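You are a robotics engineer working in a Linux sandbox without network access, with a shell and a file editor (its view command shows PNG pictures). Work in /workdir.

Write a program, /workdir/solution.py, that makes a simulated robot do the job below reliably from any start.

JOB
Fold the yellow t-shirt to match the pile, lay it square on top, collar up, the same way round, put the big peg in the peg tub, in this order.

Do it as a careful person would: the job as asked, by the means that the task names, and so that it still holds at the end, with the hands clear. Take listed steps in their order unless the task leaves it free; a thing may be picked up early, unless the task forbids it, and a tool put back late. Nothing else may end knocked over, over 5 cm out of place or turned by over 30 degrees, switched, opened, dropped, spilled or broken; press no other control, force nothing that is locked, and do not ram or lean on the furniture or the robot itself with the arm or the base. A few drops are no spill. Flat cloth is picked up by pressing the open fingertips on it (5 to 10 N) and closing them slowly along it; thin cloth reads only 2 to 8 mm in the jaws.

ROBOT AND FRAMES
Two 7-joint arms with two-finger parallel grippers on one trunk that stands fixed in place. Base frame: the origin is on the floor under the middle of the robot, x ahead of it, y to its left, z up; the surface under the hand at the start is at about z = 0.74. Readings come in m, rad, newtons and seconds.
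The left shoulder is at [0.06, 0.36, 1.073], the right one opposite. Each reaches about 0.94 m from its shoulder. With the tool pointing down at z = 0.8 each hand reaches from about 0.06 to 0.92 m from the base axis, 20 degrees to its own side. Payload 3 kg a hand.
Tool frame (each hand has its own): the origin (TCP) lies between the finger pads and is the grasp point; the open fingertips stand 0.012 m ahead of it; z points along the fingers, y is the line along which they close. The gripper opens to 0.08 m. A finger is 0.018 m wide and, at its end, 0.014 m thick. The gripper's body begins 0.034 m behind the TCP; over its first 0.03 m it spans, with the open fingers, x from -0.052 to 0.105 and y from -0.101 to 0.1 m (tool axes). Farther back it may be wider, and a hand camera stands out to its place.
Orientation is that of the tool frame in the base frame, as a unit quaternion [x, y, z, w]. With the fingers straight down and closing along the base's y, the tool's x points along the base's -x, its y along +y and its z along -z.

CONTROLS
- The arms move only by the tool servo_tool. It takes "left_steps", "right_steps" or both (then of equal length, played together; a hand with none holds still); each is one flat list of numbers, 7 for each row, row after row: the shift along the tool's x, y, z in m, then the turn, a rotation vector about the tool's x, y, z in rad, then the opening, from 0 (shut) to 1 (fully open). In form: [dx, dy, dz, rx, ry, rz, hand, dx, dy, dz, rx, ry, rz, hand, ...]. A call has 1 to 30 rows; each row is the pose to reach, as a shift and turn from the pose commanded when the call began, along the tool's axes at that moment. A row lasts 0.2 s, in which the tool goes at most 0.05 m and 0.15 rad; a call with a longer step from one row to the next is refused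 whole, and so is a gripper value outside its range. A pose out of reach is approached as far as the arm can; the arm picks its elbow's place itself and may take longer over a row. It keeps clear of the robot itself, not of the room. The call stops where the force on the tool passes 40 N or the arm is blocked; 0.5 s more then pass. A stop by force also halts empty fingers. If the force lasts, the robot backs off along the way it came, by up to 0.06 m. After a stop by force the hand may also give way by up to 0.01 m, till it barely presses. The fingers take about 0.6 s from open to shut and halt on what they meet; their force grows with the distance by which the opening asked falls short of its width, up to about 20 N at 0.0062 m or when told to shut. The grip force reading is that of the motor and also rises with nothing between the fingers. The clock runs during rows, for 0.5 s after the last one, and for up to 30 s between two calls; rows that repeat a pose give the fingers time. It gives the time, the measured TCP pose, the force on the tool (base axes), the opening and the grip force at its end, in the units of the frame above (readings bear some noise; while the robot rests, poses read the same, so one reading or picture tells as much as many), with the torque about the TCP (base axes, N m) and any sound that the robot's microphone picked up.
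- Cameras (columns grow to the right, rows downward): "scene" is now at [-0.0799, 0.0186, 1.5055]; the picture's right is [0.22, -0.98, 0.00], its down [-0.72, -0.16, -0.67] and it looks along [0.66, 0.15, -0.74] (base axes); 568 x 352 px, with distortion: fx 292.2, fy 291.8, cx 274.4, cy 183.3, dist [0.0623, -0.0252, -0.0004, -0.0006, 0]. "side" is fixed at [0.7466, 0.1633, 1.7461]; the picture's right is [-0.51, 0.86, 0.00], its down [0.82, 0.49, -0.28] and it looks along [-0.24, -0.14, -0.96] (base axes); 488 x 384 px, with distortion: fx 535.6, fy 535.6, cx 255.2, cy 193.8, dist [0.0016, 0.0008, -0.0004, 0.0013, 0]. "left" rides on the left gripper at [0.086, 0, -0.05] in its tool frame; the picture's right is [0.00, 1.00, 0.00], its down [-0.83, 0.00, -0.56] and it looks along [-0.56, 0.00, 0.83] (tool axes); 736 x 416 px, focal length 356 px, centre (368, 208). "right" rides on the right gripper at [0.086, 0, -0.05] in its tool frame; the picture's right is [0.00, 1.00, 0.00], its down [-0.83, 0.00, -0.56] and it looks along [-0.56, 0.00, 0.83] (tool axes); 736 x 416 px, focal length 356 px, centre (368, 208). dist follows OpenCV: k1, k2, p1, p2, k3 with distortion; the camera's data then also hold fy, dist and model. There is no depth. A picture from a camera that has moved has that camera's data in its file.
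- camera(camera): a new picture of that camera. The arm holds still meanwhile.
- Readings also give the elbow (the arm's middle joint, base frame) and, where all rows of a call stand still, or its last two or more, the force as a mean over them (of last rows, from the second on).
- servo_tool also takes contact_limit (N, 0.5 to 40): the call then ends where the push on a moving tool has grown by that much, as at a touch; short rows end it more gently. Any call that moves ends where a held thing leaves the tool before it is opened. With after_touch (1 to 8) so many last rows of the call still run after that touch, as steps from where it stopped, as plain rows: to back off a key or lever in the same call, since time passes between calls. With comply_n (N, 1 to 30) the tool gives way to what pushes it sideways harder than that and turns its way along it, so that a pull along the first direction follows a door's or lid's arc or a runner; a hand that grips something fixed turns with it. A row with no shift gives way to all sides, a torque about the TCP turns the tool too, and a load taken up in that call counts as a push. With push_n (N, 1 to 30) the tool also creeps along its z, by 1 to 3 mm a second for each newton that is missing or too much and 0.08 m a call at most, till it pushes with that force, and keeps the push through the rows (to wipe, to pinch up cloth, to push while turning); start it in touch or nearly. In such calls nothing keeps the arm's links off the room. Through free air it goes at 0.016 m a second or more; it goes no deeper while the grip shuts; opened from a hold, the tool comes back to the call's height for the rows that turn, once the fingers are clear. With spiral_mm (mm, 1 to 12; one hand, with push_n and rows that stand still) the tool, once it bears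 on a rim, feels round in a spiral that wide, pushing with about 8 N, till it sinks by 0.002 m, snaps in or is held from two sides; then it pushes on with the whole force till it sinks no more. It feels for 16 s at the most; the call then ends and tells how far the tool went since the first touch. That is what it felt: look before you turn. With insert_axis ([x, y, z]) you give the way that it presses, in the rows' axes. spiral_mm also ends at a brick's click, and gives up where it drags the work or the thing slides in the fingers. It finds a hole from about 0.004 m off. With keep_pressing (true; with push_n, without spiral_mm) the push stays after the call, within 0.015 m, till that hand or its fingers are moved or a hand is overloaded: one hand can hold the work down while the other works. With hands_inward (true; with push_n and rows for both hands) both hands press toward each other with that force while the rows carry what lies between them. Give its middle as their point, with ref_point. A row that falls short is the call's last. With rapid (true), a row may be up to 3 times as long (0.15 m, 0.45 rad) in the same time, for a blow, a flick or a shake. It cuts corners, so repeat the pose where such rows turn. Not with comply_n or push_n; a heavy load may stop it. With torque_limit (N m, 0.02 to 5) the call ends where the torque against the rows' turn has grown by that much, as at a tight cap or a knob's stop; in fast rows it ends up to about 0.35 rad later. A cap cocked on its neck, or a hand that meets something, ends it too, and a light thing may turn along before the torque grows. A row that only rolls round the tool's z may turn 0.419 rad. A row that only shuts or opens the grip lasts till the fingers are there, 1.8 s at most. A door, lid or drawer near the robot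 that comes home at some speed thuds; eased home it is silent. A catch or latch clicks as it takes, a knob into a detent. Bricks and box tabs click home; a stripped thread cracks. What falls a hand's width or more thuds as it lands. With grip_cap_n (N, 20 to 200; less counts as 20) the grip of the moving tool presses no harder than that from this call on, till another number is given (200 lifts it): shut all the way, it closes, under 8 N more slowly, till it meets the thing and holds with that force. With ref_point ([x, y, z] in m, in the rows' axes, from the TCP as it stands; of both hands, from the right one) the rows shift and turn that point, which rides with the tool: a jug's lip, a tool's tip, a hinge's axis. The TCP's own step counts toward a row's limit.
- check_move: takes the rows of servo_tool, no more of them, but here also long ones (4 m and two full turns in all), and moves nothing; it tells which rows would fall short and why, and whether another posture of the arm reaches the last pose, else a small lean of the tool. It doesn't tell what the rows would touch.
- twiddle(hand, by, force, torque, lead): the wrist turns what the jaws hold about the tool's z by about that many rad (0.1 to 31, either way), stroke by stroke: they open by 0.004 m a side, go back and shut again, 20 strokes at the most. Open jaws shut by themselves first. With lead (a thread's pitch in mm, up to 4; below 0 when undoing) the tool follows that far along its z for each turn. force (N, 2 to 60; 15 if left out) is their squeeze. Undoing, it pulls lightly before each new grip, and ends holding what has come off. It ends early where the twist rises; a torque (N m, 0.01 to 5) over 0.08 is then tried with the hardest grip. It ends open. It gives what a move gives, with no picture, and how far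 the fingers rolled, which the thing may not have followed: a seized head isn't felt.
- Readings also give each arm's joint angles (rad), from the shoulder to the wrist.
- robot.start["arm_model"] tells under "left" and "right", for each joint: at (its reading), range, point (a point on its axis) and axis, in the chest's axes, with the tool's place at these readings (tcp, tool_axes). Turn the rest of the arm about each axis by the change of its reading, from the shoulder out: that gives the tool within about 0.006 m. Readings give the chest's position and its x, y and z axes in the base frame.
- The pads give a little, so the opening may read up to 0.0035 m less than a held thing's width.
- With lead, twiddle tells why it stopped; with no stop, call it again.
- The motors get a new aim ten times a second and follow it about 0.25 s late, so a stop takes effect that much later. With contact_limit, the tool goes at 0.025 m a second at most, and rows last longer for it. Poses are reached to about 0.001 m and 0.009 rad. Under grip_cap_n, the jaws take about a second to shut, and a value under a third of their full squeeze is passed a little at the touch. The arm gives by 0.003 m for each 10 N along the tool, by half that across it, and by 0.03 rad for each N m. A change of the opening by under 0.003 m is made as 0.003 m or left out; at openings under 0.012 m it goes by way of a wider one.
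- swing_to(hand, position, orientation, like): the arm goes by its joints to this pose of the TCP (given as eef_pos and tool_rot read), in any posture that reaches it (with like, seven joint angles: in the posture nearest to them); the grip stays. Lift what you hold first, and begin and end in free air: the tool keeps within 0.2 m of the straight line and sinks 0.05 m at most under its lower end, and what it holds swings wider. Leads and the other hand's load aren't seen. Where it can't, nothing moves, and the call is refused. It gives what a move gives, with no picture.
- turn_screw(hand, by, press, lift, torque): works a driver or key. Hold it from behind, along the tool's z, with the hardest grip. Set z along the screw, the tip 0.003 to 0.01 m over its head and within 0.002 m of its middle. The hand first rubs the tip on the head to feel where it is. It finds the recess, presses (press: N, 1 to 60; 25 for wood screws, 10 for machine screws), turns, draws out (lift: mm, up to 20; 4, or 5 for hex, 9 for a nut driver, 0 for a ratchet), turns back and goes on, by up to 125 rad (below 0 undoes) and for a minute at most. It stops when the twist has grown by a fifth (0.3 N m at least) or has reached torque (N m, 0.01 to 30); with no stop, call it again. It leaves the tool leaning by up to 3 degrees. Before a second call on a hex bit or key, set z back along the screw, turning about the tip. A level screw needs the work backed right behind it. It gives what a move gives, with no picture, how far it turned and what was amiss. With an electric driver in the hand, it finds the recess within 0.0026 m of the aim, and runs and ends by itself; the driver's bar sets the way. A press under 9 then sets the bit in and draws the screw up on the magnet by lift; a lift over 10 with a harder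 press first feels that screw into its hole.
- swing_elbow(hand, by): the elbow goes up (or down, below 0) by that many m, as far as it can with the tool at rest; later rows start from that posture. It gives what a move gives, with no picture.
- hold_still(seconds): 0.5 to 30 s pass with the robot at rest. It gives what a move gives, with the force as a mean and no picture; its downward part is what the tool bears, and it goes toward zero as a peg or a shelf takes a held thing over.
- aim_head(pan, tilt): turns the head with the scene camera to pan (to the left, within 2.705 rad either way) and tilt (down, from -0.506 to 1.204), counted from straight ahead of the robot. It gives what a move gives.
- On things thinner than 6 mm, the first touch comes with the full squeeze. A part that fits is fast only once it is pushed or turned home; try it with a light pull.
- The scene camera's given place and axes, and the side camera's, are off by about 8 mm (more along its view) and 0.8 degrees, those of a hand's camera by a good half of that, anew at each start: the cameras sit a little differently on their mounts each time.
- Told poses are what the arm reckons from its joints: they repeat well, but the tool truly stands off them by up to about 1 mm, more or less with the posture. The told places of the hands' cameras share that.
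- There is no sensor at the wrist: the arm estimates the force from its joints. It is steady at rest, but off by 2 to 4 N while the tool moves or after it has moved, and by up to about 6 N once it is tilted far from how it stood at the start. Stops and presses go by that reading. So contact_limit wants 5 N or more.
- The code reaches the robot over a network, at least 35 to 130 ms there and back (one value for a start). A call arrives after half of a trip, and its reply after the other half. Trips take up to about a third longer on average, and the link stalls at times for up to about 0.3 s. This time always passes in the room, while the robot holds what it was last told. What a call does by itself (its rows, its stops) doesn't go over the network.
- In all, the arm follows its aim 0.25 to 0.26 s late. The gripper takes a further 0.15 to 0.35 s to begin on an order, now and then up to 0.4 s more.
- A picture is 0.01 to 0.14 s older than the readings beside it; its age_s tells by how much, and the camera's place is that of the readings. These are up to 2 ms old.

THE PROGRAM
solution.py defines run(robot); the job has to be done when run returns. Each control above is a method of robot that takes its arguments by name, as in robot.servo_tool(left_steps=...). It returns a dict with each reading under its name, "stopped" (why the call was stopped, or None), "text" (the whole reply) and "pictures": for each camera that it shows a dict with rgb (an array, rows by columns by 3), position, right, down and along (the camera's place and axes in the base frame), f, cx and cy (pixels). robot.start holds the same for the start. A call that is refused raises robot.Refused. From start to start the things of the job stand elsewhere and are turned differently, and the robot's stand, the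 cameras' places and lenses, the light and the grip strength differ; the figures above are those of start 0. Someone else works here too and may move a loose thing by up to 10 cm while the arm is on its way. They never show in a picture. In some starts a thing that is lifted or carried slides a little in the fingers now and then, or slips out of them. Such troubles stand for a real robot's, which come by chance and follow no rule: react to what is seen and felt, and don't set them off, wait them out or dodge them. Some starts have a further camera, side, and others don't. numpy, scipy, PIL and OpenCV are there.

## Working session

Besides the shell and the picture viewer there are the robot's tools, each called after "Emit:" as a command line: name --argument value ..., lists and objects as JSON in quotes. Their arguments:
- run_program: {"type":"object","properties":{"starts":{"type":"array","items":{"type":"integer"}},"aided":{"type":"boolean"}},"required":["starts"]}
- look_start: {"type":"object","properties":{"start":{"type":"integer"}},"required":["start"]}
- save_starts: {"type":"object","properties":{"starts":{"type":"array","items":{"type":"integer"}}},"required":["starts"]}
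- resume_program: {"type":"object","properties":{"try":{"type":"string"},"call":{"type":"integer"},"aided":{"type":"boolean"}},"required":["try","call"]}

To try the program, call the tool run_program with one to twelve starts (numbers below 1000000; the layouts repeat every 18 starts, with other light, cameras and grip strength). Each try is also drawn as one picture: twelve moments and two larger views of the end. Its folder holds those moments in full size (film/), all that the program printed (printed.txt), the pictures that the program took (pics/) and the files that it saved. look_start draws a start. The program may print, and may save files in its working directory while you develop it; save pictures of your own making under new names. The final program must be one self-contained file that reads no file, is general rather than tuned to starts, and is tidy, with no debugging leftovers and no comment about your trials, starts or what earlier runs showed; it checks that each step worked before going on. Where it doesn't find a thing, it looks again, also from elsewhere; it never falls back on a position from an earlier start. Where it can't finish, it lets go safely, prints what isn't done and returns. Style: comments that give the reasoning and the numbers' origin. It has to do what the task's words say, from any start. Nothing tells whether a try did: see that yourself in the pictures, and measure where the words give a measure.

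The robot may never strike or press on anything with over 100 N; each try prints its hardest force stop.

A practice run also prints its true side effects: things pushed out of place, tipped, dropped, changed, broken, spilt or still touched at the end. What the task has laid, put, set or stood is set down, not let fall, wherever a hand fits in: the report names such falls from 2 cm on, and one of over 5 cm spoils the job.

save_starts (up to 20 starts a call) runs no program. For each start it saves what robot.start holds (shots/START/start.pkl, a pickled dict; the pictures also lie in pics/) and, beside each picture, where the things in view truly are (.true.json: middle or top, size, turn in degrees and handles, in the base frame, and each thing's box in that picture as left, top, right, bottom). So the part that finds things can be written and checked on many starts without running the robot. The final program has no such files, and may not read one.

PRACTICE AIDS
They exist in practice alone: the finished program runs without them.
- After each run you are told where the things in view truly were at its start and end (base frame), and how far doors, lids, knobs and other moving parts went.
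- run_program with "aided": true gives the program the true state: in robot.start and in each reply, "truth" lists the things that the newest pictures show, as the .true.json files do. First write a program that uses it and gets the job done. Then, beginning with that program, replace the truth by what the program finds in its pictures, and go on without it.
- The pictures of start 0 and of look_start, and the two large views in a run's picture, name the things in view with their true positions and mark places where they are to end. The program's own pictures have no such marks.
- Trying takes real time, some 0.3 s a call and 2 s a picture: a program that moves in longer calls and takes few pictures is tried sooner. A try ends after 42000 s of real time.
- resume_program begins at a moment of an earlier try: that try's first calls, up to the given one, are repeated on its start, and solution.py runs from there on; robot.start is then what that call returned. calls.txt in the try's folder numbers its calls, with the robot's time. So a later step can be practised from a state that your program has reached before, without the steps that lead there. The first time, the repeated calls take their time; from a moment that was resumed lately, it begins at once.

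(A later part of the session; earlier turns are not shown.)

```bash
cd /workdir; cat src/p3.py | sed -n 420,820p
```

```text
            # Leaning fingers touch only with an edge each. Unless both stand firmly on the cloth, it slides
            # under the outer one; past 0.80 m from the shoulder the hand would have to roll and lift that one.
            in_reach = np.linalg.norm(GRID - SHOULDER["right"], axis=-1) < 0.80
            spots["right"] = spot_within(cloth, spots["right"] + 0.008 * frame.along, 0.024, in_reach)
        note("N spots", spots, [tool_at(h, xy, yaw, True, leans[h]).apply([0, 0, 1]) for h, xy in spots.items()]) #DEV
        drawn = self.pinch({h: (xy, tool_at(h, xy, yaw, True, leans[h]), -out) for h, xy in spots.items()}, 0.028,
                           firmer=[h for h in HANDS if leans[h].any()])

        def arc(hand, height, duck):
            start = arms.pose(hand)[0][:2]
            # The inner finger has drawn the shirt 0.012 m outward, and the fold forms halfway along the travel.
            radius = side * (frame.local(start)[1] - line) - 0.012 - drawn[hand]
            if slide:       # drawn along, the shirt lags behind the hands
                radius += 0.007 if hand == "left" else 0.001
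            elif hand == "right":       # the sleeve's weight tows the fold inward
                radius -= 0.005
            hinge, stations, first = start + (slide - radius) * out, [], 0.35
            if slide and self.on_pile(start + slide * out, 0.03):
                high = self.pile_top + FINGERTIP + 0.011        # the fingers pass over the pile
                stations = [(start + 0.01 * out, high - 0.01, 0), (start + (slide - 0.012) * out, high, 0)]
                first = 1.3
            elif slide:     # the gripper's body just clears the pile and the tub
                stations, first = [(start + 0.01 * out, 0.768, 0), (start + (slide - 0.003) * out, 0.768, 0)], 0.6
            for t in np.linspace(first, np.pi, 8):
                slack = 1 - 0.1 * abs(np.sin(2 * t))
                stations.append((hinge + slack * radius * np.cos(t) * out,
                                 TABLE_Z + 0.014 + slack * min(radius, height) * np.sin(t) + 0.008 * t / np.pi,
                                 duck * np.sin(t) if hand == "right" else 0))
            return [(at(xy, z), Rotation.from_rotvec([roll, 0, 0]) * tool_at(hand, xy, yaw, True, leans[hand]))
                    for xy, z, roll in stations]

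        choices = [{h: arc(h, *shape) for h in HANDS} for shape in ((0.08, 0), (0.07, 0.3), (0.05, 0.4))]
        arms.carry(next((ways for ways in choices if arms.can_move(ways)), choices[-1]), 0.03)
        self.release(HANDS, -out)

    def fold_right(self, cloth, hem):
        """The first fold, made parallel to the line from the collar to the middle of the hem."""
        tips, collar, _ = find_collar(cloth, hem)
        frame = Frame(hem.origin, hem.origin - hem.place(tips, collar))
        # The right hand reaches the left sleeve only with the shirt's middle at y = 0.12 or less,
        # and the farther ahead the shirt lies, the less that is.
        goal = min(np.clip(self.pile_edge + 0.17, 0.09, 0.12), 0.51 - frame.origin[0] / 2)
        slide = max(frame.place(-0.3, 0)[1] - goal, 0.03)
        self.folding = Frame(frame.place(0, -slide), frame.along)
        self.fold_side(cloth, frame, -1, -self.half, slide)

    def fold_further(self, cloth):
        """The next fold. False if the last one has not come out as it should."""
        right, left = (folded_edge(cloth, self.folding, side) for side in (-1, 1))
        if right is None:
            return False
        frame = Frame(right.place(0, self.half), right.along)
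        widths = np.array([side_edge(cloth, frame, u, 1) + self.half for u in (-0.03, -0.2, -0.38)])
        tips, collar, _ = find_collar(cloth, frame)
        note("widths", widths, "collar", tips, collar, _, "yaw", np.degrees(bearing(frame.along))) #DEV
        if -tips < SHIRT_LENGTH - 0.02:
            return False
        if np.all(np.abs(widths[:2] - self.half - BODY_WIDTH / 2) < 0.025):
            # An error of the first fold is shared between the width and the collar's place.
            self.fold_side(cloth, frame, 1, self.half + np.clip(collar, -0.005, 0.005))
            return True
        if left is None or np.abs(widths - self.pile_width).max() > 0.024:
            return False
        self.fold_across(cloth, Frame((left.origin + right.origin) / 2, left.along + right.along))
        return True

    def see_hem_below(self, frame, width):
        """While the shoulders are in the air: the hem's left and right end, expected level with the frame's origin."""
        images = [as_map(self.arms.picture(hand), TABLE_Z + 0.008) for hand in HANDS]
        u, v = frame.local(GRID)
        # The cloth that hangs from the hands hides the table in one view or the other,
        # and all of the lower half but the hem's last 0.03 m.
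        yellow = np.any([is_yellow(image) for image in images], 0) & ~np.any([is_table(image) for image in images], 0)
        yellow &= (np.abs(u) < 0.06) & (np.abs(v) < 0.16)
        for end in patches(yellow & (u > end_edge(yellow, frame, 0, 1) - 0.028), 0.002)[:1]:
            right, left = np.percentile(frame.local(GRID[end])[1], [1, 99])
            note("N hem", left - right - width, (left + right) / 2, [end_edge(end, frame, v, 1) for v in (left - 0.025, right + 0.025)]) #DEV
            if abs(left - right - width) < 0.025:
                return np.array([frame.place(end_edge(end, frame, v, 1), v) for v in (left - 0.025, right + 0.025)])
        return np.array([frame.place(0, side * (width / 2 - 0.025)) for side in (1, -1)])

    def fold_across(self, cloth, frame):
        """Carries the shoulders over onto the hem, which brings the chest to the top and the collar ahead."""
        arms, opening = self.arms, 0.032
        tips = find_collar(cloth, frame)[0]
        left, right = (side_edge(cloth, frame, tips + 0.045, side) for side in (1, -1))
        v, spacing = (left + right) / 2, max(left - right - 0.038, CLOSEST)
        u = np.mean([end_edge(cloth, frame, v + s * spacing / 2) for s in (1, -1)]) + 0.019
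        u = self.pinch_side_by_side(frame, u, v, spacing, opening, 1)
        # The collar's tips end ahead of the fingers by what these have gathered, less 0.012 m for its curl.
        # With them 0.028 m beyond the hem, the package is as long as the pile and hides the hem.
        beyond = 0.028 - (u + opening / 2 - tips - 0.012)
        # The strip is first drawn back till its hem is in easy reach; lifting draws it 0.012 m more.
        drawn = min(0.73 - frame.origin[0], 0)
        start, hem = frame.place(u + drawn, v), frame.place(drawn - 0.012, 0)

        def arc(end, eighths):
            stations = []
            for t in np.array(eighths) * np.pi / 8:
                radius = (end - start) / 2 * (1 - 0.15 * abs(np.sin(2 * t)))
                stations.append(((start + end) / 2 - radius * np.cos(t),
                                 0.76 + 0.01 * t / np.pi + 0.9 * np.linalg.norm(radius) * np.sin(t)))
            return stations

        stations = [(frame.place(u - 0.01, v), 0.768), (start, 0.768)] + arc(hem + beyond * frame.along, range(1, 6))
        arms.carry(self.side_by_side(stations, spacing + 0.004, bearing(frame.along)), 0.03)
        # The lower half may have swung round meanwhile, so the landing is aimed at where it now lies.
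        width = side_edge(cloth, frame, -0.03, 1) - side_edge(cloth, frame, -0.03, -1)
        self.hem_ends = self.see_hem_below(Frame(hem, frame.along), width)
        hem = self.hem_ends.mean(0)
        along = unit(hem - start + v * frame.left)
        arms.carry(self.side_by_side(arc(hem + beyond * along, range(6, 9)), spacing + 0.004, bearing(along)), 0.03)
        self.folding, self.doubled = Frame(hem, along), True
        # The shoulders' edge stands 0.03 m high and may fall back on the chest: the near fingers wipe it flat.
        self.release(HANDS, along, ((0.012, 0.002), (0.026, 0.002), (0.038, 0.005), (0.041, 0.045)))

    # ------------------------------------------------------------ onto the pile

    def neat_package(self, image, cloth):
        """Whether the folded shirt has the pile's size, is square, and shows its chest and collar."""
        frame, length, width = fit_square(cloth, self.folding.along)
        emblem, fill = print_middle(image, cloth), area(cloth) / (length * width)
        note("N pack", frame.origin, np.degrees(bearing(frame.along)), length, width, fill, "print", emblem is not None and frame.local(emblem), "collar", find_collar(cloth, Frame(frame.origin, -frame.along))) #DEV
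        if emblem is None:
            return False
        # The emblem lies 0.127 m behind the collar's tips; a collar that stands up or is turned back takes off 0.01 m.
        u, v = frame.local(emblem)
        tips = -find_collar(cloth, Frame(frame.origin, -frame.along))[0]
        return (-0.008 < length - self.pile_length < 0.03 and -0.012 < width - self.pile_width < 0.028
                and fill > 0.88 and tips - u > 0.12 and abs(v) < 0.022)

    def pile_covered(self, camera):
        """Whether the pile has grown, judged from this picture of it and a second one. A folded shirt adds 0.02 m."""
        second = self.view("right", at(self.pile.origin + (0.04, -0.14), 1.2))
        note("N top", self.height_of_top(camera, second) - self.pile_face) #DEV
        return self.height_of_top(camera, second) > self.pile_face + 0.007

    def neat_pile(self):
        """Whether the shirt is on the pile with nothing sticking out, and its emblem over the one below."""
        camera = self.look_at_pile()
        image = as_map(camera, self.pile_top + 0.01)
        for cloth in self.cloths(image):
            emblem = print_middle(image, cloth)
            if (cloth & self.on_pile(GRID, 0)).any() and emblem is not None:
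                u, v = self.pile.local(outline(cloth))
                near, far = -u.min() - self.pile_length / 2, u.max() - self.pile_length / 2
                right, left = -v.min() - self.pile_width / 2, v.max() - self.pile_width / 2
                ahead, aside = np.subtract(self.pile.local(emblem), self.pile.local(self.pile_print))
                note("N pile", near, far, right, left, "print", ahead, aside) #DEV
                # The pile's rounded rim reaches 0.004 m beyond its outline from above. A hem that the fingers
                # have missed bulges out at the near edge. A loose fold takes the emblem 0.015 m ahead.
                return (near < 0.008 and far < 0.02 and max(left, right) < 0.018 and left + right < 0.026
                        and abs(ahead - 0.015) < 0.022 and abs(aside) < 0.02 and self.pile_covered(camera))
        return False

    def stack(self, cloth):
        """Pinches all layers at the package's open end and lays it on the pile."""
        frame, length, _ = fit_square(cloth, self.folding.along)
        self.find_pile(self.look_at_pile())
        # The hem lies hidden under the shoulders: where it was last seen or, if the package has slid ahead since,
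        # 0.195 m from the fold. The far fingers start 0.006 m beyond it and scoop 0.018 m of it into the grip.
        us, vs = frame.local(self.hem_ends)
        opening = 0.048 + min(abs(us[0] - us[1]), 0.016)
        u = np.clip(max(us.mean(), 0.195 - length / 2) - 0.018, length / 2 - 0.06, length / 2 - 0.03)
        v, spacing = np.clip(vs.mean(), -0.008, 0.008), max(vs[0] - vs[1], CLOSEST)
        note("N grip", us - length / 2, vs, u - length / 2, opening) #DEV
        u = self.pinch_side_by_side(frame, u, v, spacing, opening, -1)
        self.carry_to_pile(frame, u, v, u + length / 2, spacing)
        self.on_top = True
        self.release(HANDS, self.pile.along)

    def carry_to_pile(self, frame, u, v, hang, spacing):
        """Lifts the package, pinched at (u, v), till it hangs; lands its fold on the pile and tips it over."""
        arms, pile, top = self.arms, self.pile, self.pile_top
        high = top + hang + 0.05
        arms.carry(self.side_by_side([(frame.place(u - 0.02, v), 0.84), (frame.place(u - 0.07, v), 0.75 + hang),
                                      (frame.place(u - 0.07, v), high)], spacing, bearing(frame.along)), 0.03)
        peek(self) #DEV
        # The fold is to end on the pile's near edge. As the package goes down, it settles 0.008 m ahead
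        # and 0.003 m to the left. The wait of 0.8 s ends its swinging.
        land, v, yaw = u - hang - 0.008, v - 0.003, bearing(pile.along)
        arms.carry(self.side_by_side([(pile.place(land + 0.12, v), high)] + [(pile.place(land, v), high)] * 5,
                                     spacing, yaw), 0.03)
        stations = []
        for t in np.linspace(0, np.pi / 2, 7):
            slack = 1 - 0.1 * np.sin(2 * t)     # inside the circle, so that the hands do not tow the fold
            stations.append((pile.place(land + hang * np.sin(t) * slack, v),
                             top + 0.025 + (hang - 0.025) * np.cos(t) * slack))
        arms.carry(self.side_by_side(stations, spacing, yaw), 0.025)

    def fetch(self):
        """Brings a shirt that lies on the pile, or beside it out of the left hand's reach, back to the free table."""
        camera = self.look_at_pile()
        loose = self.loose_cloth(as_map(camera, TABLE_Z + 0.01))
        if (loose is None or self.setbacks % 2 == 0) and self.pile_covered(camera):
            xy, surface = self.pile.origin, self.pile_top       # in the middle, clear of the hard collar below
        elif loose is not None:
            xy, surface = spot_within(loose, GRID[loose].mean(0), 0.015), TABLE_Z
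        else:
            self.start_over()
            raise Setback("the shirt is not in sight")
        self.pinch({"right": (xy, tool_at("right", xy, OUTWARD["right"]), -self.pile.along)}, 0.03, surface)
        self.put_down(["right"])
        self.release(["right"])
        self.find_pile(self.look_at_pile())

    def shirt_step(self):
        """Looks at the shirt and takes it one step further. True once it lies neatly on the pile."""
        if self.on_top and self.neat_pile():
            return True
        seen = None if self.on_top else self.see_shirt()
        checkpoint(self, "step") #DEV
        if seen is None:
            self.trouble = "the shirt did not come to lie neatly"
            self.fetch()
        elif self.doubled and not self.stuck() and self.neat_package(*seen):
            self.stack(seen[1])
        elif self.doubled or self.stuck() or not (self.folding and self.fold_further(seen[1])):
            self.folding, self.doubled, self.trouble = None, False, "the shirt did not come to lie flat"
            self.spread_further(*seen)
        return False

    # ------------------------------------------------------------ the peg

    def see_peg_and_tub(self):
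        """Looks from above, and from further places till both are found."""
        self.peg = self.tub = None
        for hand, xy in (("right", (0.62, -0.24)), ("right", (0.58, -0.42)), ("right", (0.62, -0.05)),
                         ("left", (0.60, 0.20))):
            camera = self.look(hand, xy, 1.22)
            self.peg = self.peg or find_peg(camera, self.over_table(0))
            self.tub = find_tub(camera, self.over_table(0.02)) if self.tub is None else self.tub
            if self.peg and self.tub is not None:
                note("peg", self.peg.origin, np.degrees(bearing(self.peg.along)), "tub", self.tub) #DEV
                return
        raise Setback("the peg is not in sight" if self.peg is None else "the tub is not in sight")

    def peg_in_tub(self):
        return np.linalg.norm(self.peg.origin - self.tub) < TUB_RADIUS - 0.015

    def clear_pose(self, hand, xy, yaws, stack_top, floor=TABLE_Z):
        """The most upright pose with the fingers round a peg at xy and the hand clear of pile and tub, or None."""
        body, fingers = hand_hull(PEG_OPENING)
        out, options = xy - SHOULDER[hand], []
        for yaw in yaws:
            awkward = abs(wrist_turn(hand, xy, yaw)) > WRIST_RANGE
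            for lean in [np.zeros(2)] + [size * heading(yaw + k * np.pi / 8)
                                         for size in (0.1, 0.2, 0.3, 0.45, 0.6) for k in range(16)]:
                rotation = tool(yaw, lean)
                roll = abs(rotation.as_matrix()[2, 1])      # both fingers have to get down beside the peg
                if roll > 0.22 or np.linalg.norm(out) > 0.795 + 0.17 * lean @ unit(out):
                    continue
                # The fingertips stay 5 mm over the floor, their lowest corner 1 mm.
                position = at(xy, floor + max(FINGERTIP + 0.005, 0.001 - rotation.apply(fingers)[:, 2].min()))
                points = position + rotation.apply(body if floor > TABLE_Z else np.vstack([body, fingers]))
                by_tub = np.linalg.norm(points[:, :2] - self.tub, axis=1) < TUB_RADIUS + 0.012
                under = np.where(self.on_pile(points[:, :2], 0.025), stack_top, np.where(by_tub, TUB_RIM, 0))
                room = min((points[:, 2] - under).min(), points[:len(body), 2].min() - TABLE_Z - 0.01)
                if room > 0:
                    cost = np.linalg.norm(lean) + 2 * roll + 0.3 * awkward - 40 * min(room, 0.006)
                    options.append((cost, position, rotation))
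        for _, position, rotation in sorted(options, key=lambda option: option[0])[:8]:
            if self.arms.posture(hand, position, rotation)[1] < 0.002:
                return position, rotation
        return None

    def grip_pose(self, hand, stack_top):
        yaw = bearing(self.peg.along)
        return self.clear_pose(hand, self.peg.origin, (yaw, yaw + np.pi), stack_top)

    def take_peg(self, hand, stack_top):
        """Grips the peg. It is looked at again from close by, as it may have been moved meanwhile."""
        arms, self.peg_home = self.arms, None
        for attempt in range(4):
            pose = self.grip_pose(hand, stack_top)
            if pose is None:
                raise Setback("there is no room for the hand at the peg")
            position, rotation = pose
            if attempt == 0:
                arms.rise()
                self.park(OTHER[hand])
            if attempt == 0 or (arms.pose(hand)[1].inv() * rotation).magnitude() > 1:
                arms.rise()
                arms.swing(hand, at(position, 0.90), rotation)
            arms.move({hand: [(at(position, 0.85), rotation, 0.05)]})
            aimed, self.peg = self.peg, find_peg(arms.picture(hand), self.over_table(0))
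            if self.peg is None:
                raise Setback("the peg is no longer where it was")
            note("peg close", self.peg.origin, np.degrees(bearing(self.peg.along))) #DEV
            if np.linalg.norm(self.peg.origin - aimed.origin) < 0.008 and abs(self.peg.along @ aimed.along) > 0.99:
                break
        else:
            raise Setback("the peg does not lie still")
        position = at(self.peg.origin, position[2])
        arms.move({hand: [(at(position, max(position[2] + 0.045, stack_top - 0.02)), None, PEG_OPENING)]}, 0.025)
        arms.move({hand: [(position,)]}, contact_limit=6)
        if arms.pose(hand)[0][2] > position[2] + 0.006:
            raise Setback("the hand met something on its way to the peg")
        arms.work_jaws({hand: 0}, count=7, grip_cap_n=20)
        if not 0.008 < arms.gap(hand) < 0.028:
            raise Setback("the fingers missed the peg")
        self.peg_home = position, rotation

    def set_down(self, hand, position):
        """Lowers the held peg till it stands, and leaves straight up with the jaws just open enough."""
        arms = self.arms
        if not arms.move({hand: [(position + [0, 0, 0.012],)]}, contact_limit=6):
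            arms.move({hand: [(position - [0, 0, 0.002],)]}, 0.002, contact_limit=6)    # hard meets hard: slowly
        if arms.pose(hand)[0][2] > position[2] + 0.015:
            raise Setback("the peg met something on its way down")
        arms.work_jaws({hand: arms.gap(hand) + 0.014})
        arms.rise()

    def carry_peg(self, hand, position, rotation, stack_top):
        """Takes the peg to above a pose, as high as the pile and the tub on its way ask for.

        The hand travels upright, and turns through the middle of the wrist's range.
        """
        start, turned = self.arms.pose(hand)
        path = np.linspace(start[:2], position[:2], 30)
        by_tub = np.linalg.norm(path - self.tub, axis=1).min() < TUB_RADIUS + 0.05
        # The peg reaches 0.04 m to the sides and 0.02 m down; the gripper's body is 0.034 m up.
        high = max(stack_top + (0.035 if self.on_pile(path, 0.05).any() else -0.01), TUB_RIM + 0.045 * by_tub)
        turns = np.linspace(wrist_turn(hand, start, yaw_of(turned)), wrist_turn(hand, position, yaw_of(rotation)), 4)
        places = np.linspace(at(start, high), at(position, high), 4)
        way = [(place, tool_at(hand, place, resting_yaw(hand, place) + turn)) for place, turn in zip(places, turns)]
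        self.arms.carry({hand: [(places[0],)] + way + [(places[-1], rotation)]}, 0.03)

    def pose_for_peg(self, hand, xy, stack_top, floor=TABLE_Z):
        """A pose in which to set the held peg down at xy, with as little turning as may be; or None."""
        start, turned = self.arms.pose(hand)
        held = wrist_turn(hand, start, yaw_of(turned))
        turns = sorted(np.arange(-2.1, 2.2, 0.3), key=lambda turn: abs(turn - held))
        return self.clear_pose(hand, xy, resting_yaw(hand, xy) + np.array(turns), stack_top, floor)

    def peg_aside(self, hand, stack_top):
        """Moves the peg to the nearest place out of the shirt's way where the hand will get at it later."""
        places = GRID[::10, ::10][self.over_table(-0.07)[::10, ::10]]
        places = places[(places[:, 1] < -0.1) & ~self.on_pile(places, 0.13)
                        & (np.linalg.norm(places - self.tub, axis=1) > TUB_RADIUS + 0.1)
                        & (np.linalg.norm(places - SHOULDER["right"], axis=1) < 0.74)
                        & (np.linalg.norm(places - SHOULDER[hand], axis=1) < 0.8)]
        places = sorted(places, key=lambda xy: np.linalg.norm(xy - self.peg.origin))
        self.take_peg(hand, stack_top)
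        poses = (self.pose_for_peg(hand, xy, self.pile_top + SHIRT_THICKNESS) for xy in places[:20])
        goal = next(filter(None, poses), self.arms.pose(hand))
        note("aside to", goal[0]) #DEV
        self.carry_peg(hand, *goal, stack_top)
        self.set_down(hand, goal[0])

    def clear_peg(self):
        """True if the peg will neither lie under the shirt nor be shut in by the finished pile; else moves it."""
        self.see_peg_and_tub()
        in_lane = self.peg.origin[1] + PEG_LENGTH / 2 * abs(self.peg.along[1]) > -0.03
        if self.peg_in_tub() or not in_lane and self.grip_pose("right", self.pile_top + SHIRT_THICKNESS):
            return True
        self.peg_aside("right" if self.grip_pose("right", self.pile_top) else "left", self.pile_top)
        return False

    def peg_to_tub(self):
        """Looks at the peg and takes it one step further. True once it is seen in the tub."""
        stack_top = self.pile_top + SHIRT_THICKNESS
        self.see_peg_and_tub()
        if self.peg_in_tub():
            return True
        if not self.grip_pose("right", stack_top):
            self.peg_aside("left", stack_top)
            return False
        self.take_peg("right", stack_top)
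        for _ in range(3):
            goal = self.pose_for_peg("right", self.tub, stack_top, TUB_FLOOR)
            if goal is None:
                raise Setback("there is no room for the hand at the tub")
            self.carry_peg("right", *goal, stack_top)
            # The tub may have been moved while the hand was on its way. If it does not show from here,
            # it is sought from above once more; after that the feeling descent has to do.
            seen = find_tub(self.arms.picture("right"), self.over_table(0.02))
            note("tub close", seen) #DEV
            if seen is None and not self.setbacks:
                raise Setback("the tub is no longer where it was")
            if seen is None or np.linalg.norm(seen - self.tub) < 0.01:
                self.set_down("right", goal[0])
                return False
            self.tub = seen
        raise Setback("the tub does not stand still")


def run(robot):
    job = Job(robot)
    if not job.persist(job.survey, 4):
        print(f"Not done: the shirt is not folded and the peg is not in the tub, as {job.trouble}.")
        return
    job.persist(job.clear_peg, 4)       # a peg that is not found now may show once the shirt is moved
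    # The shirt takes seven steps if all goes well; this leaves room to begin anew several times.
    if not job.persist(job.shirt_step, 120):
        print(f"Not done: the shirt is not folded on the pile and the peg is not in the tub, as {job.trouble}.")
    elif not job.persist(job.peg_to_tub, 8):
        print(f"Not done: the peg is not in the tub, as {job.trouble or 'it did not stay there'}.")
```

```bash
cd /workdir; cat src/p1.py
```

```text
"""Fold the yellow t-shirt, lay it on the pile, then put the big peg in the tub.

The shirt is spread by its sleeves and then by its hem, till it lies face down with the
collar toward the robot. Both sides are folded in and the shoulders are carried over onto
the hem, which brings the chest to the top. The package is then pinched at its open end
and laid on the pile. If it is not neat, on the table or on the pile, it is folded anew.
Every step is planned on a fresh picture from above and checked on the next one.
Lengths are in m and angles in rad, in the base frame.
"""
import re
from contextlib import suppress

import cv2
import numpy as np
from scipy.optimize import least_squares
from scipy.spatial.transform import Rotation

HANDS = ("left", "right")
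SIDE, OTHER = {"left": 1, "right": -1}, {"left": "right", "right": "left"}
SHOULDER = {"left": np.array([0.06, 0.36]), "right": np.array([0.06, -0.36])}
AHEAD, LEFT = np.array([1.0, 0.0]), np.array([0.0, 1.0])
TABLE_Z = 0.74
FINGERTIP = 0.012       # the fingertips stand this far ahead of the TCP
WIDE = 0.08             # the gripper's full opening

# Sizes of the things, as measured in pictures from above.
BODY_WIDTH = 0.32       # the flat shirt, from side seam to side seam
SHIRT_LENGTH = 0.435    # from the hem to the tips of the collar
SLEEVE_SPAN = 0.45      # between pinches at the sleeves' ends: spread, but not stretched
TUB_RADIUS, TUB_RIM, TUB_FLOOR = 0.06, TABLE_Z + 0.05, TABLE_Z + 0.004
PEG_LENGTH, PEG_HEIGHT = 0.072, 0.016
SHIRT_THICKNESS = 0.055     # freshly folded, before it settles


class Setback(Exception):
    """A step did not work. The caller lets go, looks again and tries anew."""


def unit(v):
    return np.asarray(v, float) / np.linalg.norm(v)


def heading(angle):
    return np.array([np.cos(angle), np.sin(angle)])


def bearing(v):
    return float(np.arctan2(v[1], v[0]))


def across(v):
    """The direction a quarter turn to the left of v."""
    return np.array([-v[1], v[0]])


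def at(xy, z):
    return np.array([xy[0], xy[1], z], float)


# ---------------------------------------------------------------- pictures as maps

# Pictures are redrawn as maps of a level plane, 2 mm a cell, with x up and y to the left.
MAP_CORNER, CELL, MAP_SHAPE = np.array([1.15, 0.95]), 0.002, (500, 850)


def cell_to_xy(column_row):
    return MAP_CORNER - np.asarray(column_row, float)[..., ::-1] * CELL


GRID = cell_to_xy(np.dstack(np.meshgrid(np.arange(MAP_SHAPE[1]), np.arange(MAP_SHAPE[0]))))


def to_pixel(camera, xy, z):
    d = np.concatenate([xy, np.full(xy.shape[:-1] + (1,), z)], -1) - camera["position"]
    depth = np.maximum(d @ camera["along"], 1e-3)
    return np.stack([camera["cx"] + camera["f"] * (d @ camera["right"]) / depth,
                     camera["cy"] + camera["f"] * (d @ camera["down"]) / depth], -1)


def to_plane(camera, pixel, z):
    ray = ((pixel[..., :1] - camera["cx"]) / camera["f"] * camera["right"]
           + (pixel[..., 1:] - camera["cy"]) / camera["f"] * camera["down"] + camera["along"])
    return (camera["position"] + ray * (z - camera["position"][2]) / ray[..., 2:])[..., :2]


def as_map(camera, z):
    """The picture as a map, true for what lies at height z. Unseen cells read 1."""
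    pixel = to_pixel(camera, GRID, z).astype(np.float32)
    return cv2.remap(camera["rgb"].astype(np.float32), pixel[..., 0], pixel[..., 1], cv2.INTER_LINEAR) + 1


def channels(image, blur=0.8):
    return cv2.split(cv2.GaussianBlur(image, (0, 0), blur))


# Colours are told by the ratios of their channels, which neither shade nor exposure changes.
def is_yellow(image):
    r, g, b = channels(image)       # blue/green is 0.3 on the shirts and 1.2 on the table
    return (b < 0.58 * g) & (g > 0.56 * r) & (g < 0.97 * r) & (r > 35)


def is_green(image):
    r, g, b = channels(image, 0.6)
    return (g > 1.3 * r) & (g > 1.1 * b) & (g > 30)


def is_red(image):
    r, g, b = channels(image)
    return (g < 0.55 * r) & (b < 0.6 * r) & (b > 0.55 * g) & (r > 35)


def is_table(image):
    r, g, b = channels(image, 2)
    return (b > 0.88 * r) & (r + g + b > 100)


def disc(radius):
    n = 2 * int(round(radius / CELL)) + 1
    return cv2.getStructuringElement(cv2.MORPH_ELLIPSE, (n, n))


def morph(mask, how, radius):
    return cv2.morphologyEx(mask.astype(np.uint8), how, disc(radius)) > 0


def area(mask):
    return np.count_nonzero(mask) * CELL ** 2


def patches(mask, least):
    """The connected parts of a mask with their holes filled, the largest first."""
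    contours = cv2.findContours(mask.astype(np.uint8), cv2.RETR_EXTERNAL, cv2.CHAIN_APPROX_NONE)[0]
    large = [c for c in contours if cv2.contourArea(c) * CELL ** 2 > least]
    return [cv2.drawContours(np.zeros(MAP_SHAPE, np.uint8), [c], 0, 1, -1) > 0
            for c in sorted(large, key=cv2.contourArea, reverse=True)]


def outline(mask):
    contours = cv2.findContours(mask.astype(np.uint8), cv2.RETR_EXTERNAL, cv2.CHAIN_APPROX_NONE)[0]
    return cell_to_xy(max(contours, key=len)[:, 0])


# ---------------------------------------------------------------- the hand cameras' mounts

def remounted(camera, error):
    """The camera, shifted by error[:3] and turned by error[3:] in its own axes."""
    axes = np.array([camera["right"], camera["down"], camera["along"]], float)
    right, down, along = Rotation.from_rotvec(error[3:]).as_matrix().T @ axes
    return dict(camera, position=np.asarray(camera["position"]) + error[:3] @ axes,
                right=right, down=down, along=along)


def table_grain(camera):
    """The fine pattern of the bare table, and where the table is bare."""
    image = as_map(camera, TABLE_Z)
    light = np.log(image[..., 0] + 0.5 * image[..., 1] + 4)
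    grain = cv2.GaussianBlur(light, (0, 0), 0.9) - cv2.GaussianBlur(light, (0, 0), 4)
    bare = morph(is_table(image), cv2.MORPH_CLOSE, 0.012) & (np.abs(grain) < 0.28)
    bare = morph(bare, cv2.MORPH_ERODE, 0.012)
    return grain * bare, bare


def match_grain(first, second, half=20, search=14):
    """Rows of: a place in the first map, the same in the second, how sharply x and y are fixed."""
    found, reach = [], half + search
    for row in range(reach, MAP_SHAPE[0] - reach, half):
        for column in range(reach, MAP_SHAPE[1] - reach, half):
            tile = np.s_[row - half:row + half + 1, column - half:column + half + 1]
            if min(first[1][tile].mean(), second[1][tile].mean()) < 0.9:
                continue
            around = second[0][row - reach:row + reach + 1, column - reach:column + reach + 1]
            fit = cv2.matchTemplate(around, first[0][tile], cv2.TM_CCOEFF_NORMED)
            i, j = np.unravel_index(fit.argmax(), fit.shape)
            if fit[i, j] < 0.6 or min(i, j) < 1 or max(i, j) >= 2 * search:
                continue
            before, after = np.array([fit[i, j - 1], fit[i - 1, j]]), np.array([fit[i, j + 1], fit[i + 1, j]])
            sharp = 2 * fit[i, j] - before - after + 1e-6
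            shift = (after - before) / (2 * sharp) + [j - search, i - search]
            found.append(np.r_[cell_to_xy([column, row]), cell_to_xy(shift + [column, row]), np.sqrt(sharp[::-1])])
    return np.array(found).reshape(-1, 6)


def mount_error(cameras):
    """How a hand's camera sits on its mount: the error that makes its views of the table agree.

    Left alone it misplaces things by up to 1 cm, too much for pinching a cloth's edge.
    """
    grains, pairs = [table_grain(c) for c in cameras], []
    for i in range(len(cameras)):
        for j in range(i):
            m = match_grain(grains[i], grains[j])
            pairs.append((i, j, to_pixel(cameras[i], m[:, :2], TABLE_Z),
                          to_pixel(cameras[j], m[:, 2:4], TABLE_Z), m[:, 4:]))

    def misfit(error):
        seen = [remounted(c, error) for c in cameras]
        gaps = [((to_plane(seen[i], a, TABLE_Z) - to_plane(seen[j], b, TABLE_Z)) * weight / 0.0004).ravel()
                for i, j, a, b, weight in pairs]
        # The stated errors of the mount (5 mm, 0.008 rad) hold the answer where matches are few.
        return np.concatenate(gaps + [error[:3] / 0.005, error[3:] / 0.008])

    return least_squares(misfit, np.zeros(6), loss="soft_l1", x_scale=0.005).x


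# ---------------------------------------------------------------- shapes

class Frame:
    """Axes on the table: u along a thing, v to the left of that."""

    def __init__(self, origin, along):
        self.origin, self.along = np.asarray(origin, float), unit(along)
        self.left = across(self.along)

    def local(self, xy):
        return (xy - self.origin) @ self.along, (xy - self.origin) @ self.left

    def place(self, u, v):
        return self.origin + u * self.along + v * self.left


def fit_box(mask):
    """The tightest rectangle round a mask: its frame (along its longer side, pointing ahead), length, width."""
    centre, size, degrees = cv2.minAreaRect(outline(mask).astype(np.float32))
    along = heading(np.radians(degrees) + (0 if size[0] >= size[1] else np.pi / 2))
    return Frame(centre, along if along[0] >= 0 else -along), max(size), min(size)


def fit_square(mask, along):
    """The same for a shape that is nearly square: its frame points roughly `along`."""
    frame, length, width = fit_box(mask)
    if abs(frame.along @ along) < 0.7:
        frame, length, width = Frame(frame.origin, frame.left), width, length
    return Frame(frame.origin, frame.along * np.sign(frame.along @ along)), length, width


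def find_print(image, cloth):
    """The chest print within a cloth: darker than the cloth round it and, unlike shade, less yellow."""
    _, g, b = channels(image)
    inside = morph(cloth, cv2.MORPH_ERODE, 0.012)
    if not inside.any():
        return inside
    around = cv2.morphologyEx(g, cv2.MORPH_CLOSE, disc(0.016))
    dark = inside & (g < 0.72 * around) & (b / g > 1.2 * np.median((b / g)[inside]) + 0.03)
    return morph(dark, cv2.MORPH_OPEN, 0.002)


def print_middle(image, cloth):
    """The middle of the print's emblem, which is its largest patch, or None."""
    printed = find_print(image, cloth)
    if area(printed) < 0.0002:
        return None
    return GRID[patches(morph(printed, cv2.MORPH_CLOSE, 0.004), 0)[0]].mean(0)


def find_hem(mask):
    """The hem, if the cloth ends somewhere in a square U as wide as the body.

    Gives a frame in the middle of the hem that points away from the collar, and the width.
    """
    edge, best = outline(mask), (0.0045, None)      # a hem's outline keeps within 3 mm of the U
    for angle in np.radians(np.arange(360)):
        u, v = edge @ heading(angle), edge @ across(heading(angle))
        end = np.percentile(u, 96)
        lower = u > end - 0.18
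        flanks = v[lower & (u < end - 0.03)]
        if len(flanks) < 40:
            continue
        right, left = np.percentile(flanks, [25, 75])
        miss = np.minimum(np.abs(u - end), np.minimum(np.abs(v - right), np.abs(v - left)))
        score = np.minimum(miss[lower], 0.03).mean()
        if 0.85 < (left - right) / BODY_WIDTH < 1.1 and score < best[0]:
            middle = end * heading(angle) + (left + right) / 2 * across(heading(angle))
            best = (score, (Frame(middle, heading(angle)), left - right))
    note("hem score %.4f" % best[0]) #DEV
    return best[1]


def side_edge(mask, frame, u, side):
    """The v of the cloth's left (side 1) or right (side -1) edge at u; 0 where there is no cloth."""
    us, vs = frame.local(GRID[mask])
    near = np.abs(us - u) < 0.006
    return side * (side * vs[near]).max() if near.any() else 0.0


def folded_edge(mask, frame, side):
    """A frame along one side of the shirt with its origin level with the hem, if that side is straight."""
    us = np.linspace(-0.03, -0.38, 15)
    vs = np.array([side_edge(mask, frame, u, side) for u in us])
    slope, offset = np.polyfit(us, vs, 1)
    if np.abs(vs - slope * us - offset).max() > 0.015:
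        return None
    edge = Frame(frame.place(0, offset), frame.along + slope * frame.left)
    return Frame(edge.place(np.percentile(edge.local(outline(mask))[0], 95), 0), edge.along)


def end_edge(mask, frame, v, end=-1):
    """The u of the cloth's near (end -1) or far (end 1) edge at v; nan where there is no cloth."""
    us, vs = frame.local(GRID[mask])
    near = np.abs(vs - v) < 0.002
    return end * (end * us[near]).max() if near.any() else np.nan


def find_collar(mask, frame):
    """The u of the collar's tips, the v of its middle, and how far its outline is from a flat one's."""
    vs = np.arange(-0.13, 0.13, 0.003)
    seen = np.array([end_edge(mask, frame, v) for v in vs])
    fits = []
    for middle in np.arange(-0.045, 0.045, 0.002):
        d = np.abs(vs - middle)
        # Tips 0.055 m from the middle, the nape 0.018 m deep, the shoulders sloping by 1 in 2.
        shape = np.where(d < 0.055, 0.018 * (1 - (d / 0.055) ** 2), 0.5 * (d - 0.055))
        gap = (seen - shape)[(d < 0.075) & np.isfinite(seen)]
        if len(gap) > 35:
            fits.append((np.abs(gap - np.median(gap)).mean(), np.median(gap), middle))
    misfit, tips, middle = min(fits, default=(np.inf, 0.0, 0.0))
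    return tips, middle, misfit


def farthest_corner(mask, toward=np.zeros(2), outward=1.0):
    """The corner that scores most by its distance from the middle and along `toward`; and the way in from it."""
    edge, cloth = outline(mask), GRID[mask]
    off = edge - cloth.mean(0)
    tip = edge[np.argmax(outward * np.linalg.norm(off, axis=1) + off @ toward)]
    return tip, unit(cloth[np.linalg.norm(cloth - tip, axis=1) < 0.06].mean(0) - tip)


def spot_within(mask, wish, depth, allowed=True):
    """The allowed place nearest to `wish` that is at least `depth` inside the cloth."""
    inner = GRID[morph(mask, cv2.MORPH_ERODE, depth) & allowed]
    if not len(inner):
        raise Setback("too little of the cloth is in sight")
    return inner[np.argmin(np.linalg.norm(inner - wish, axis=1))]


def find_peg(camera, within):
    """The frame of the largest green bar in that part of the map, or None."""
    green = is_green(as_map(camera, TABLE_Z + 0.7 * PEG_HEIGHT)) & within
    for patch in patches(morph(green, cv2.MORPH_CLOSE, 0.006), 0.0003):
        frame, length, width = fit_box(patch)
        if 0.7 < length / PEG_LENGTH < 1.35 and width < 0.6 * length:
            return frame
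    return None


def find_tub(camera, within):
    """The middle of the red tub's rim, or None."""
    red = is_red(as_map(camera, TUB_RIM)) & within
    for patch in patches(morph(red, cv2.MORPH_CLOSE, 0.006), 0.004):
        edge, start = outline(patch), GRID[patch].mean(0)
        # On the camera's side the outline is the tub's foot; a robust fit keeps to the rim.
        fit = least_squares(lambda middle: np.linalg.norm(edge - middle, axis=1) - TUB_RADIUS, start,
                            loss="cauchy", f_scale=0.002)
        if np.mean(np.abs(fit.fun) < 0.004) > 0.4:
            return fit.x
    return None
```

```bash
cd /workdir; cat src/p2.py; cat src/dbg.py src/x_cap.py; cat dev/fin3.py
```

```text
# ---------------------------------------------------------------- the arms

WRIST_RANGE = 2.2       # to either side; 0.7 rad more are left for turning on the way


def tool(yaw, lean=(0.0, 0.0)):
    """Fingers down and the camera looking along yaw; lean swings the fingers that way, by its length."""
    return (Rotation.from_rotvec([lean[1], -lean[0], 0.0]) * Rotation.from_euler("z", yaw)
            * Rotation.from_quat([0, 1, 0, 0]))


def tool_at(hand, place, yaw, level=False, lean=(0.0, 0.0)):
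    """The tool at a place (xy on the table, or xyz), with that lean and as little more as its reach asks for.

    Upright, a hand reaches 0.79 m from its shoulder's axis at z = 0.86 and less above and below
    (0.72 m of arm swing round the shoulder); low down it needs 0.32 m at least. A lean of 1 rad
    adds 0.17 m to either. With `level` it leans only round the line on which the fingers close.
    """
    out, z = np.asarray(place[:2]) - SHOULDER[hand], place[2] if len(place) > 2 else TABLE_Z
    way, lean = unit(out), np.asarray(lean, float)
    radius, reach = np.linalg.norm(out) - 0.17 * lean @ way, 0.072 + np.sqrt(0.72 ** 2 - (z - 0.86) ** 2)
    more = (max(radius - reach, 0) + (min(radius - 0.32, 0) if z < 1.0 else 0)) / 0.17
    if level and abs(way @ heading(yaw)) > 0.6:
        more, way = more / (way @ heading(yaw)), heading(yaw)
    lean = lean + more * way
    # Past 0.3 rad the gripper's body would come down on the table, past 0.25 rad its camera.
    limit = min((0.25 if lean @ heading(yaw) > 0.2 else 0.33) + 3 * max(z - 0.76, 0), 0.9)
    return tool(yaw, lean * min(1, limit / (np.linalg.norm(lean) + 1e-9)))


def yaw_of(rotation):
    return bearing(-rotation.apply([1, 0, 0]))


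def resting_yaw(hand, xy):
    """The yaw at which the wrist is in the middle of its range."""
    return bearing(xy[:2] - SHOULDER[hand]) - SIDE[hand] * np.pi / 4


def wrist_turn(hand, xy, yaw):
    return (yaw - resting_yaw(hand, xy) + np.pi) % (2 * np.pi) - np.pi


def easy_yaw(hand, xy, yaw):
    """This yaw or its opposite, whichever leaves the wrist clear of its limits."""
    return yaw if abs(wrist_turn(hand, xy, yaw)) < WRIST_RANGE else yaw + np.pi


def hand_hull(opening):
    """Points on the underside of the gripper's body and on its fingers, in the tool's axes."""
    body = [(x, y, -0.034) for x in np.linspace(-0.052, 0.105, 9) for y in np.linspace(-0.101, 0.101, 11)]
    fingers = [(x, side * (opening / 2 + thick), z) for x in (-0.009, 0.009) for side in (-1, 1)
               for thick, z in ((0, FINGERTIP), (0.014, FINGERTIP), (0.022, -0.012), (0.03, -0.03))]
    return np.array(body), np.array(fingers)


class Arms:
    """Moves in the base frame. A way is a list of (position, rotation, opening); None keeps the last."""

    def __init__(self, robot):
        self.robot, self.now = robot, robot.start
        self.model = robot.start["arm_model"]
        self.opening = {h: min(robot.start[h + "_opening"], WIDE) for h in HANDS}
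        self.mount = {h: np.zeros(6) for h in HANDS}
        self.pressing = {}      # rows count from the pose asked, which a pressing hand stands short of

    def pose(self, hand):
        return np.array(self.now[hand + "_eef_pos"]), Rotation.from_quat(self.now[hand + "_tool_rot"])

    def gap(self, hand):
        return self.now[hand + "_opening"]

    def holds(self, hand):
        """Shut jaws read 0 when empty and 2 mm or more on cloth."""
        return self.opening[hand] == 0 and self.gap(hand) > 0.0008

    def picture(self, hand):
        reply = self.robot.camera(camera=hand)
        tell_truth(reply) #DEV
        return remounted(reply["pictures"][hand], self.mount[hand])

    def posture(self, hand, position, rotation):
        """Joint angles that reach a pose with the elbow straight up, and by how much they miss it."""
        model = self.model[hand]
        chest, limits, axes = np.array(self.now["chest position"]), np.array(model["range"]), np.array(model["axis"])

        def misfit(angles):
            turn, shift = np.eye(3), chest.copy()
            steps = Rotation.from_rotvec(axes * (angles - model["at"])[:, None]).as_matrix()
            for point, step in zip(np.array(model["point"]), steps):
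                shift, turn = shift + turn @ (point - step @ point), turn @ step
            twist = Rotation.from_matrix(model["tool_axes"] @ turn.T @ rotation.as_matrix()).as_rotvec()
            return np.r_[turn @ model["tcp"] + shift - position, 0.3 * twist, 0.003 * angles[2]]

        low, high = limits[:, 0] + 0.05, limits[:, 1] - 0.05
        base = bearing(position[:2] - SHOULDER[hand]) * axes[0][2]
        fits = [least_squares(misfit, np.clip([base, 0.3, 0, 2, 0, 0.8, wrist], low + 0.01, high - 0.01),
                              bounds=(low, high), max_nfev=60) for wrist in (-2.3, 0.7)]
        best = min(fits, key=lambda fit: fit.cost)
        return best.x, np.linalg.norm(best.fun[:6])

    def rows(self, ways, step):
        """Cuts ways of equal length into rows that the hands play together."""
        last = {h: (*self.pose(h), self.opening[h]) for h in ways}
        rows = {h: [] for h in ways}
        for goals in zip(*ways.values()):
            legs, count = {}, 1
            for hand, goal in zip(ways, goals):
                goal = [old if new is None else new for old, new in zip(last[hand], (*goal, None, None))]
                goal[0] = np.asarray(goal[0], float)
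                shift, turn = goal[0] - last[hand][0], (last[hand][1].inv() * goal[1]).as_rotvec()
                count = max(count, int(np.ceil(max(np.linalg.norm(shift) / step, np.linalg.norm(turn) / 0.13))))
                legs[hand], last[hand] = (last[hand], shift, turn, goal[2]), goal
            for hand, ((position, rotation, _), shift, turn, opening) in legs.items():
                rows[hand] += [(position + t * shift, rotation * Rotation.from_rotvec(t * turn), opening)
                               for t in np.arange(1, count + 1) / count]
        return rows

    def encode(self, rows):
        steps = {}
        for hand, poses in rows.items():
            origin, rotation = self.pressing.get(hand) or self.pose(hand)
            back = rotation.inv()
            steps[hand + "_steps"] = [float(x) for p, r, opening in poses
                                      for x in (*back.apply(p - origin), *(back * r).as_rotvec(), opening / WIDE)]
        return steps

    def can_move(self, ways):
        """Whether the robot finds these ways in reach and its arms clear of each other."""
        return "short" not in self.robot.check_move(**self.encode(self.rows(ways, 0.1)))["text"]

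    def move(self, ways, step=0.045, press=False, shortfalls=8, **options):
        """Plays the ways; a row lasts 0.2 s. With contact_limit, tells whether a touch ended them."""
        rows = self.rows(ways, step)
        done, count = 0, len(next(iter(rows.values())))
        while done < count:
            part = {h: r[done:done + 30] for h, r in rows.items()}
            try:
                self.now = self.robot.servo_tool(**self.encode(part), **options)
            except self.robot.Refused as why:
                raise Setback(f"a move was refused: {why}")
            tell_state(self) #DEV
            # A row that falls short ends the call. If it is by little, the rest is still played.
            short = re.search(r"as far as the arm can: row (\d+)", self.now["text"])
            played = int(short.group(1)) if short else min(30, count - done)
            done += played
            last = {h: poses[played - 1] for h, poses in part.items()}
            for hand, (position, rotation, opening) in last.items():
                self.opening[hand] = opening
                self.pressing[hand] = (position, rotation) if press and not (short or self.now["stopped"]) else None
            if self.now["stopped"]:
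                if "contact_limit" in options and "left the tool" not in self.now["stopped"]:
                    return True
                raise Setback(f"a move was stopped: {self.now['stopped']}")
            for hand, (position, rotation, _) in last.items():
                if (np.linalg.norm(self.pose(hand)[0] - position) > 0.03
                        or (self.pose(hand)[1].inv() * rotation).magnitude() > 0.25):
                    raise Setback(f"the {hand} hand fell short of its goal")
            if short and done < count:
                if not shortfalls:
                    raise Setback("the way leads out of reach")
                return self.move({h: r[done:] for h, r in rows.items()}, step + 1e-4, press, shortfalls - 1, **options)
        return False

    def carry(self, ways, step=0.045):
        """A move with something in each of these hands, which must still be there after it."""
        self.move(ways, step)
        if not all(self.holds(hand) for hand in ways):
            raise Setback("it slipped out of the fingers")

    def work_jaws(self, openings, count=4, heights=None, **options):
        """Opens or shuts the jaws on the spot, the hands first pressing down to `heights` if those are given.

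        A row that only works the jaws lasts till they arrive, and on cloth they never do;
        a roll to and fro of under a degree keeps the rows at their 0.2 s.
        """
        ways = {}
        for hand, opening in openings.items():
            position, rotation = self.pressing.get(hand) or self.pose(hand)
            # Pressing takes three rows, which makes it 0.012 m a second: a fingertip may meet the bare table.
            down = np.linspace(position, at(position, heights[hand]), 4) if heights else [position]
            ways[hand] = [(place, rotation) for place in down[1:]]
            ways[hand] += [(down[-1], rotation * Rotation.from_rotvec([0, 0, 0.012 * (i % 2)]), opening)
                           for i in range(bool(heights), count + 1)]
        self.move(ways, press=True, **options)

    def swing(self, hand, position, rotation):
        """Takes an empty hand through free air, ending elbow up: left to itself the elbow drifts inward."""
        position = np.asarray(position, float)
        like = self.posture(hand, position, rotation)[0]
        try:
            self.now = self.robot.swing_to(hand=hand, position=position.tolist(), like=like.tolist(),
                                           orientation=rotation.as_quat().tolist())
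            self.pressing[hand] = None
            tell_state(self, "swing") #DEV
        except self.robot.Refused:
            note("swing refused") #DEV
            pass        # the straight move below takes its place
        else:
            if self.now["stopped"]:
                raise Setback(f"a swing was stopped: {self.now['stopped']}")
        if np.linalg.norm(self.pose(hand)[0] - position) > 0.01:
            self.move({hand: [(position, rotation)]})

    def rise(self, height=0.90, opening=None):
        """Lifts every hand that is lower straight up: a swing may sag 0.05 m, and the pile reaches 0.83 m."""
        left, right = self.pose("left")[0], self.pose("right")[0]
        if right[1] > left[1] - 0.08 and right[0] < left[0] - 0.15 and right[2] < 0.86:
            # The right hand is under the left forearm: that goes up first, and the right leaves sideways.
            self.move({"left": [(at(left, max(left[2], 0.95)),), (None,)],
                       "right": [(at(right, max(right[2], 0.80)),), ((0.42, -0.06, 0.88), tool(0))]})
        ways = {}
        for hand in HANDS:
            position = self.pose(hand)[0]
            if position[2] < height - 0.005:
                ways[hand] = [(at(position, height), None, opening)]
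        if ways:
            self.move(ways)


import os, time, pickle
T0=time.time(); LOG=open('log.txt','a'); START=int(os.getcwd().split('start')[-1].split('_')[0])
def _f(a):
    if isinstance(a,(float,np.floating)): return '%.4f'%a
    if isinstance(a,(tuple,list,np.ndarray)): return '['+' '.join(_f(x) for x in a)+']'
    return str(a)
def note(*a): print('[%4.0f]'%(time.time()-T0),*[_f(x) for x in a],file=LOG,flush=True)
def tell_state(arms,tag='move'):
    L=arms.now
    note(' ',tag,'t=%.1f'%L['time_s'],*['%s %s F%s o%.1f g%.0f q%s|'%(h[0],np.round(L[h+'_eef_pos'],3),np.round(L[h+'_force']).astype(int),1000*L[h+'_opening'],L[h+'_gripper_force'],np.round(L[h+'_joint angles'],1)[[0,1,2,4]]) for h in HANDS],(L.get('stopped') or '')[:90],*[l[:150] for l in L['text'].split('\n') if 'short' in l or 'sound' in l or 'thud' in l])
def tell_truth(o):
    for t in o.get('truth') or []:
        if t['name']=='yellow t-shirt': note('TRUTH',str([t['own_corners'],t['neck'],t['lies_open'],t.get('top_z'),'C',t['corners']]).replace(', ',' ').replace('0.','.'))
        if t['name'] in ('big peg','peg tub') and 'centre' in t and PEGT: note('   T',t['name'],t['centre'],t['yaw'],t['tilt'])
PEGT=False
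def peek(job,cam='scene'): tell_truth(job.arms.robot.camera(camera=cam))
def checkpoint(job,tag):
    note('CHECKPOINT',tag,'t=%.1f'%job.arms.now['time_s'])
    d={k:v for k,v in job.__dict__.items() if k!='arms' and not callable(v)}; d={k:((v.origin,v.along) if isinstance(v,Frame) else v) for k,v in d.items()}
    pickle.dump((d,job.arms.mount,job.arms.model),open('state.pkl','wb'))
def restore(robot,run):
    d,mount,model=pickle.load(open(f'/workdir/runs/{run}/state.pkl','rb')); robot.start['arm_model']=model
    job=Job(robot); job.__dict__.update(d); job.__dict__.update({k:Frame(*v) for k,v in d.items() if isinstance(v,tuple)}); job.arms.mount=mount
    for h in HANDS:
        if robot.start[h+'_gripper_force']>4: job.arms.opening[h]=0
    return job
_run=run
def run(robot):
    import traceback
    try: _run(robot)
    except Exception: note('SETBACK CRASH',traceback.format_exc()[-600:])
def rebuild(robot,run,flat_index):
    import json,glob
    def load(f):
        c=json.load(open(f[:-4]+'.json')); c={k:(np.array(v) if isinstance(v,list) else v) for k,v in c.items()}
        c['rgb']=cv2.imread(f)[...,::-1].copy(); return c
    robot.start['arm_model']=pickle.load(open(f'/workdir/shots/{START%18}/start.pkl','rb'))['arm_model']
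    job=Job(robot); P=[f for f in sorted(glob.glob(f'/workdir/runs/{run}/pics/*.png')) if '/000_' not in f]; it=iter(P)
    job.view=lambda *a:load(next(it)); job.park=lambda h:None; job.arms.rise=lambda:None
    job.survey(); del job.view,job.park,job.arms.rise
    image=as_map(remounted(load([f for f in P if 'left' in f][flat_index]),job.arms.mount['left']),TABLE_Z+0.005); cloth=job.loose_cloth(image)
    job.fold_side=lambda *a:None; job.fold_right(cloth,find_hem(cloth)[0]); del job.fold_side
    return job

_step=Job.shirt_step
def _capped(self):
    if self.arms.now['time_s']>330 and not (self.doubled or self.on_top): note('SETBACK cap'); return True
    return _step(self)
Job.shirt_step=_capped
exec(open('/workdir/dev/lib2.py').read())
# final builds: every look at the pile that shows a stack, with the true outline and a 1.5 cm margin (fin3.py RUN [all] [starts])
ims=[]; only=[a for a in sys.argv[2:] if a.isdigit()]
for d in sorted(glob.glob(f'/workdir/runs/{sys.argv[1]}_start*')):
    d=os.path.basename(d); st=d.split('start')[1]
    if only and st not in only: continue
    TP=[(t,f) for t,f in timed_pics(d) if 'right' in f]; C=[(t,load(f)) for t,f in TP]
    err=mount_error([c for _,c in C[:3]]); T=things(int(st))['folded yellow t-shirt']; p=T['c']; fr=Frame(p[:2],heading(np.radians(T['yaw']+90)))
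    got=[]
    for t,c in C[3:]:
        c=remounted(c,err)
        if np.linalg.norm(c['position'][:2]-p[:2]-[-0.019,0])<0.05 and abs(c['position'][2]-1.283)<0.01: got.append((t,c))
    for t,c in (got if 'all' in sys.argv else got[-1:]):
        im=hi(c,p[0]-.15,p[0]+.15,p[1]-.15,p[1]+.15,0.001,0.793).copy()
        m=as_map(c,0.793); cl=[q for q in patches(morph(is_yellow(m),cv2.MORPH_OPEN,0.004),0.01) if np.linalg.norm(GRID[q].mean(0)-p[:2])<0.08]
        if cl:
            u,v=fr.local(outline(cl[0])); e=print_middle(m,cl[0])
            print(st,'@%d'%t,'beyond the true pile: near %.3f far %.3f right %.3f left %.3f'%(-u.min()-.1145,u.max()-.1145,-v.min()-.0945,v.max()-.0945),'emblem',None if e is None else np.round(fr.local(e),3))
        for g,col in((0,(255,255,255)),(0.015,(255,0,0))):
            cv2.polylines(im,[np.array([((p[:2]+0.15-fr.place(a*(.1145+g),b*(.0945+g)))/0.001)[::-1] for a,b in((1,1),(1,-1),(-1,-1),(-1,1))]).astype(int)],True,col,1)
        cv2.putText(im,st+' @%d'%t,(3,14),0,0.5,(0,0,0),2); ims.append(im)
save('a',mont(ims,5,280,280))
```

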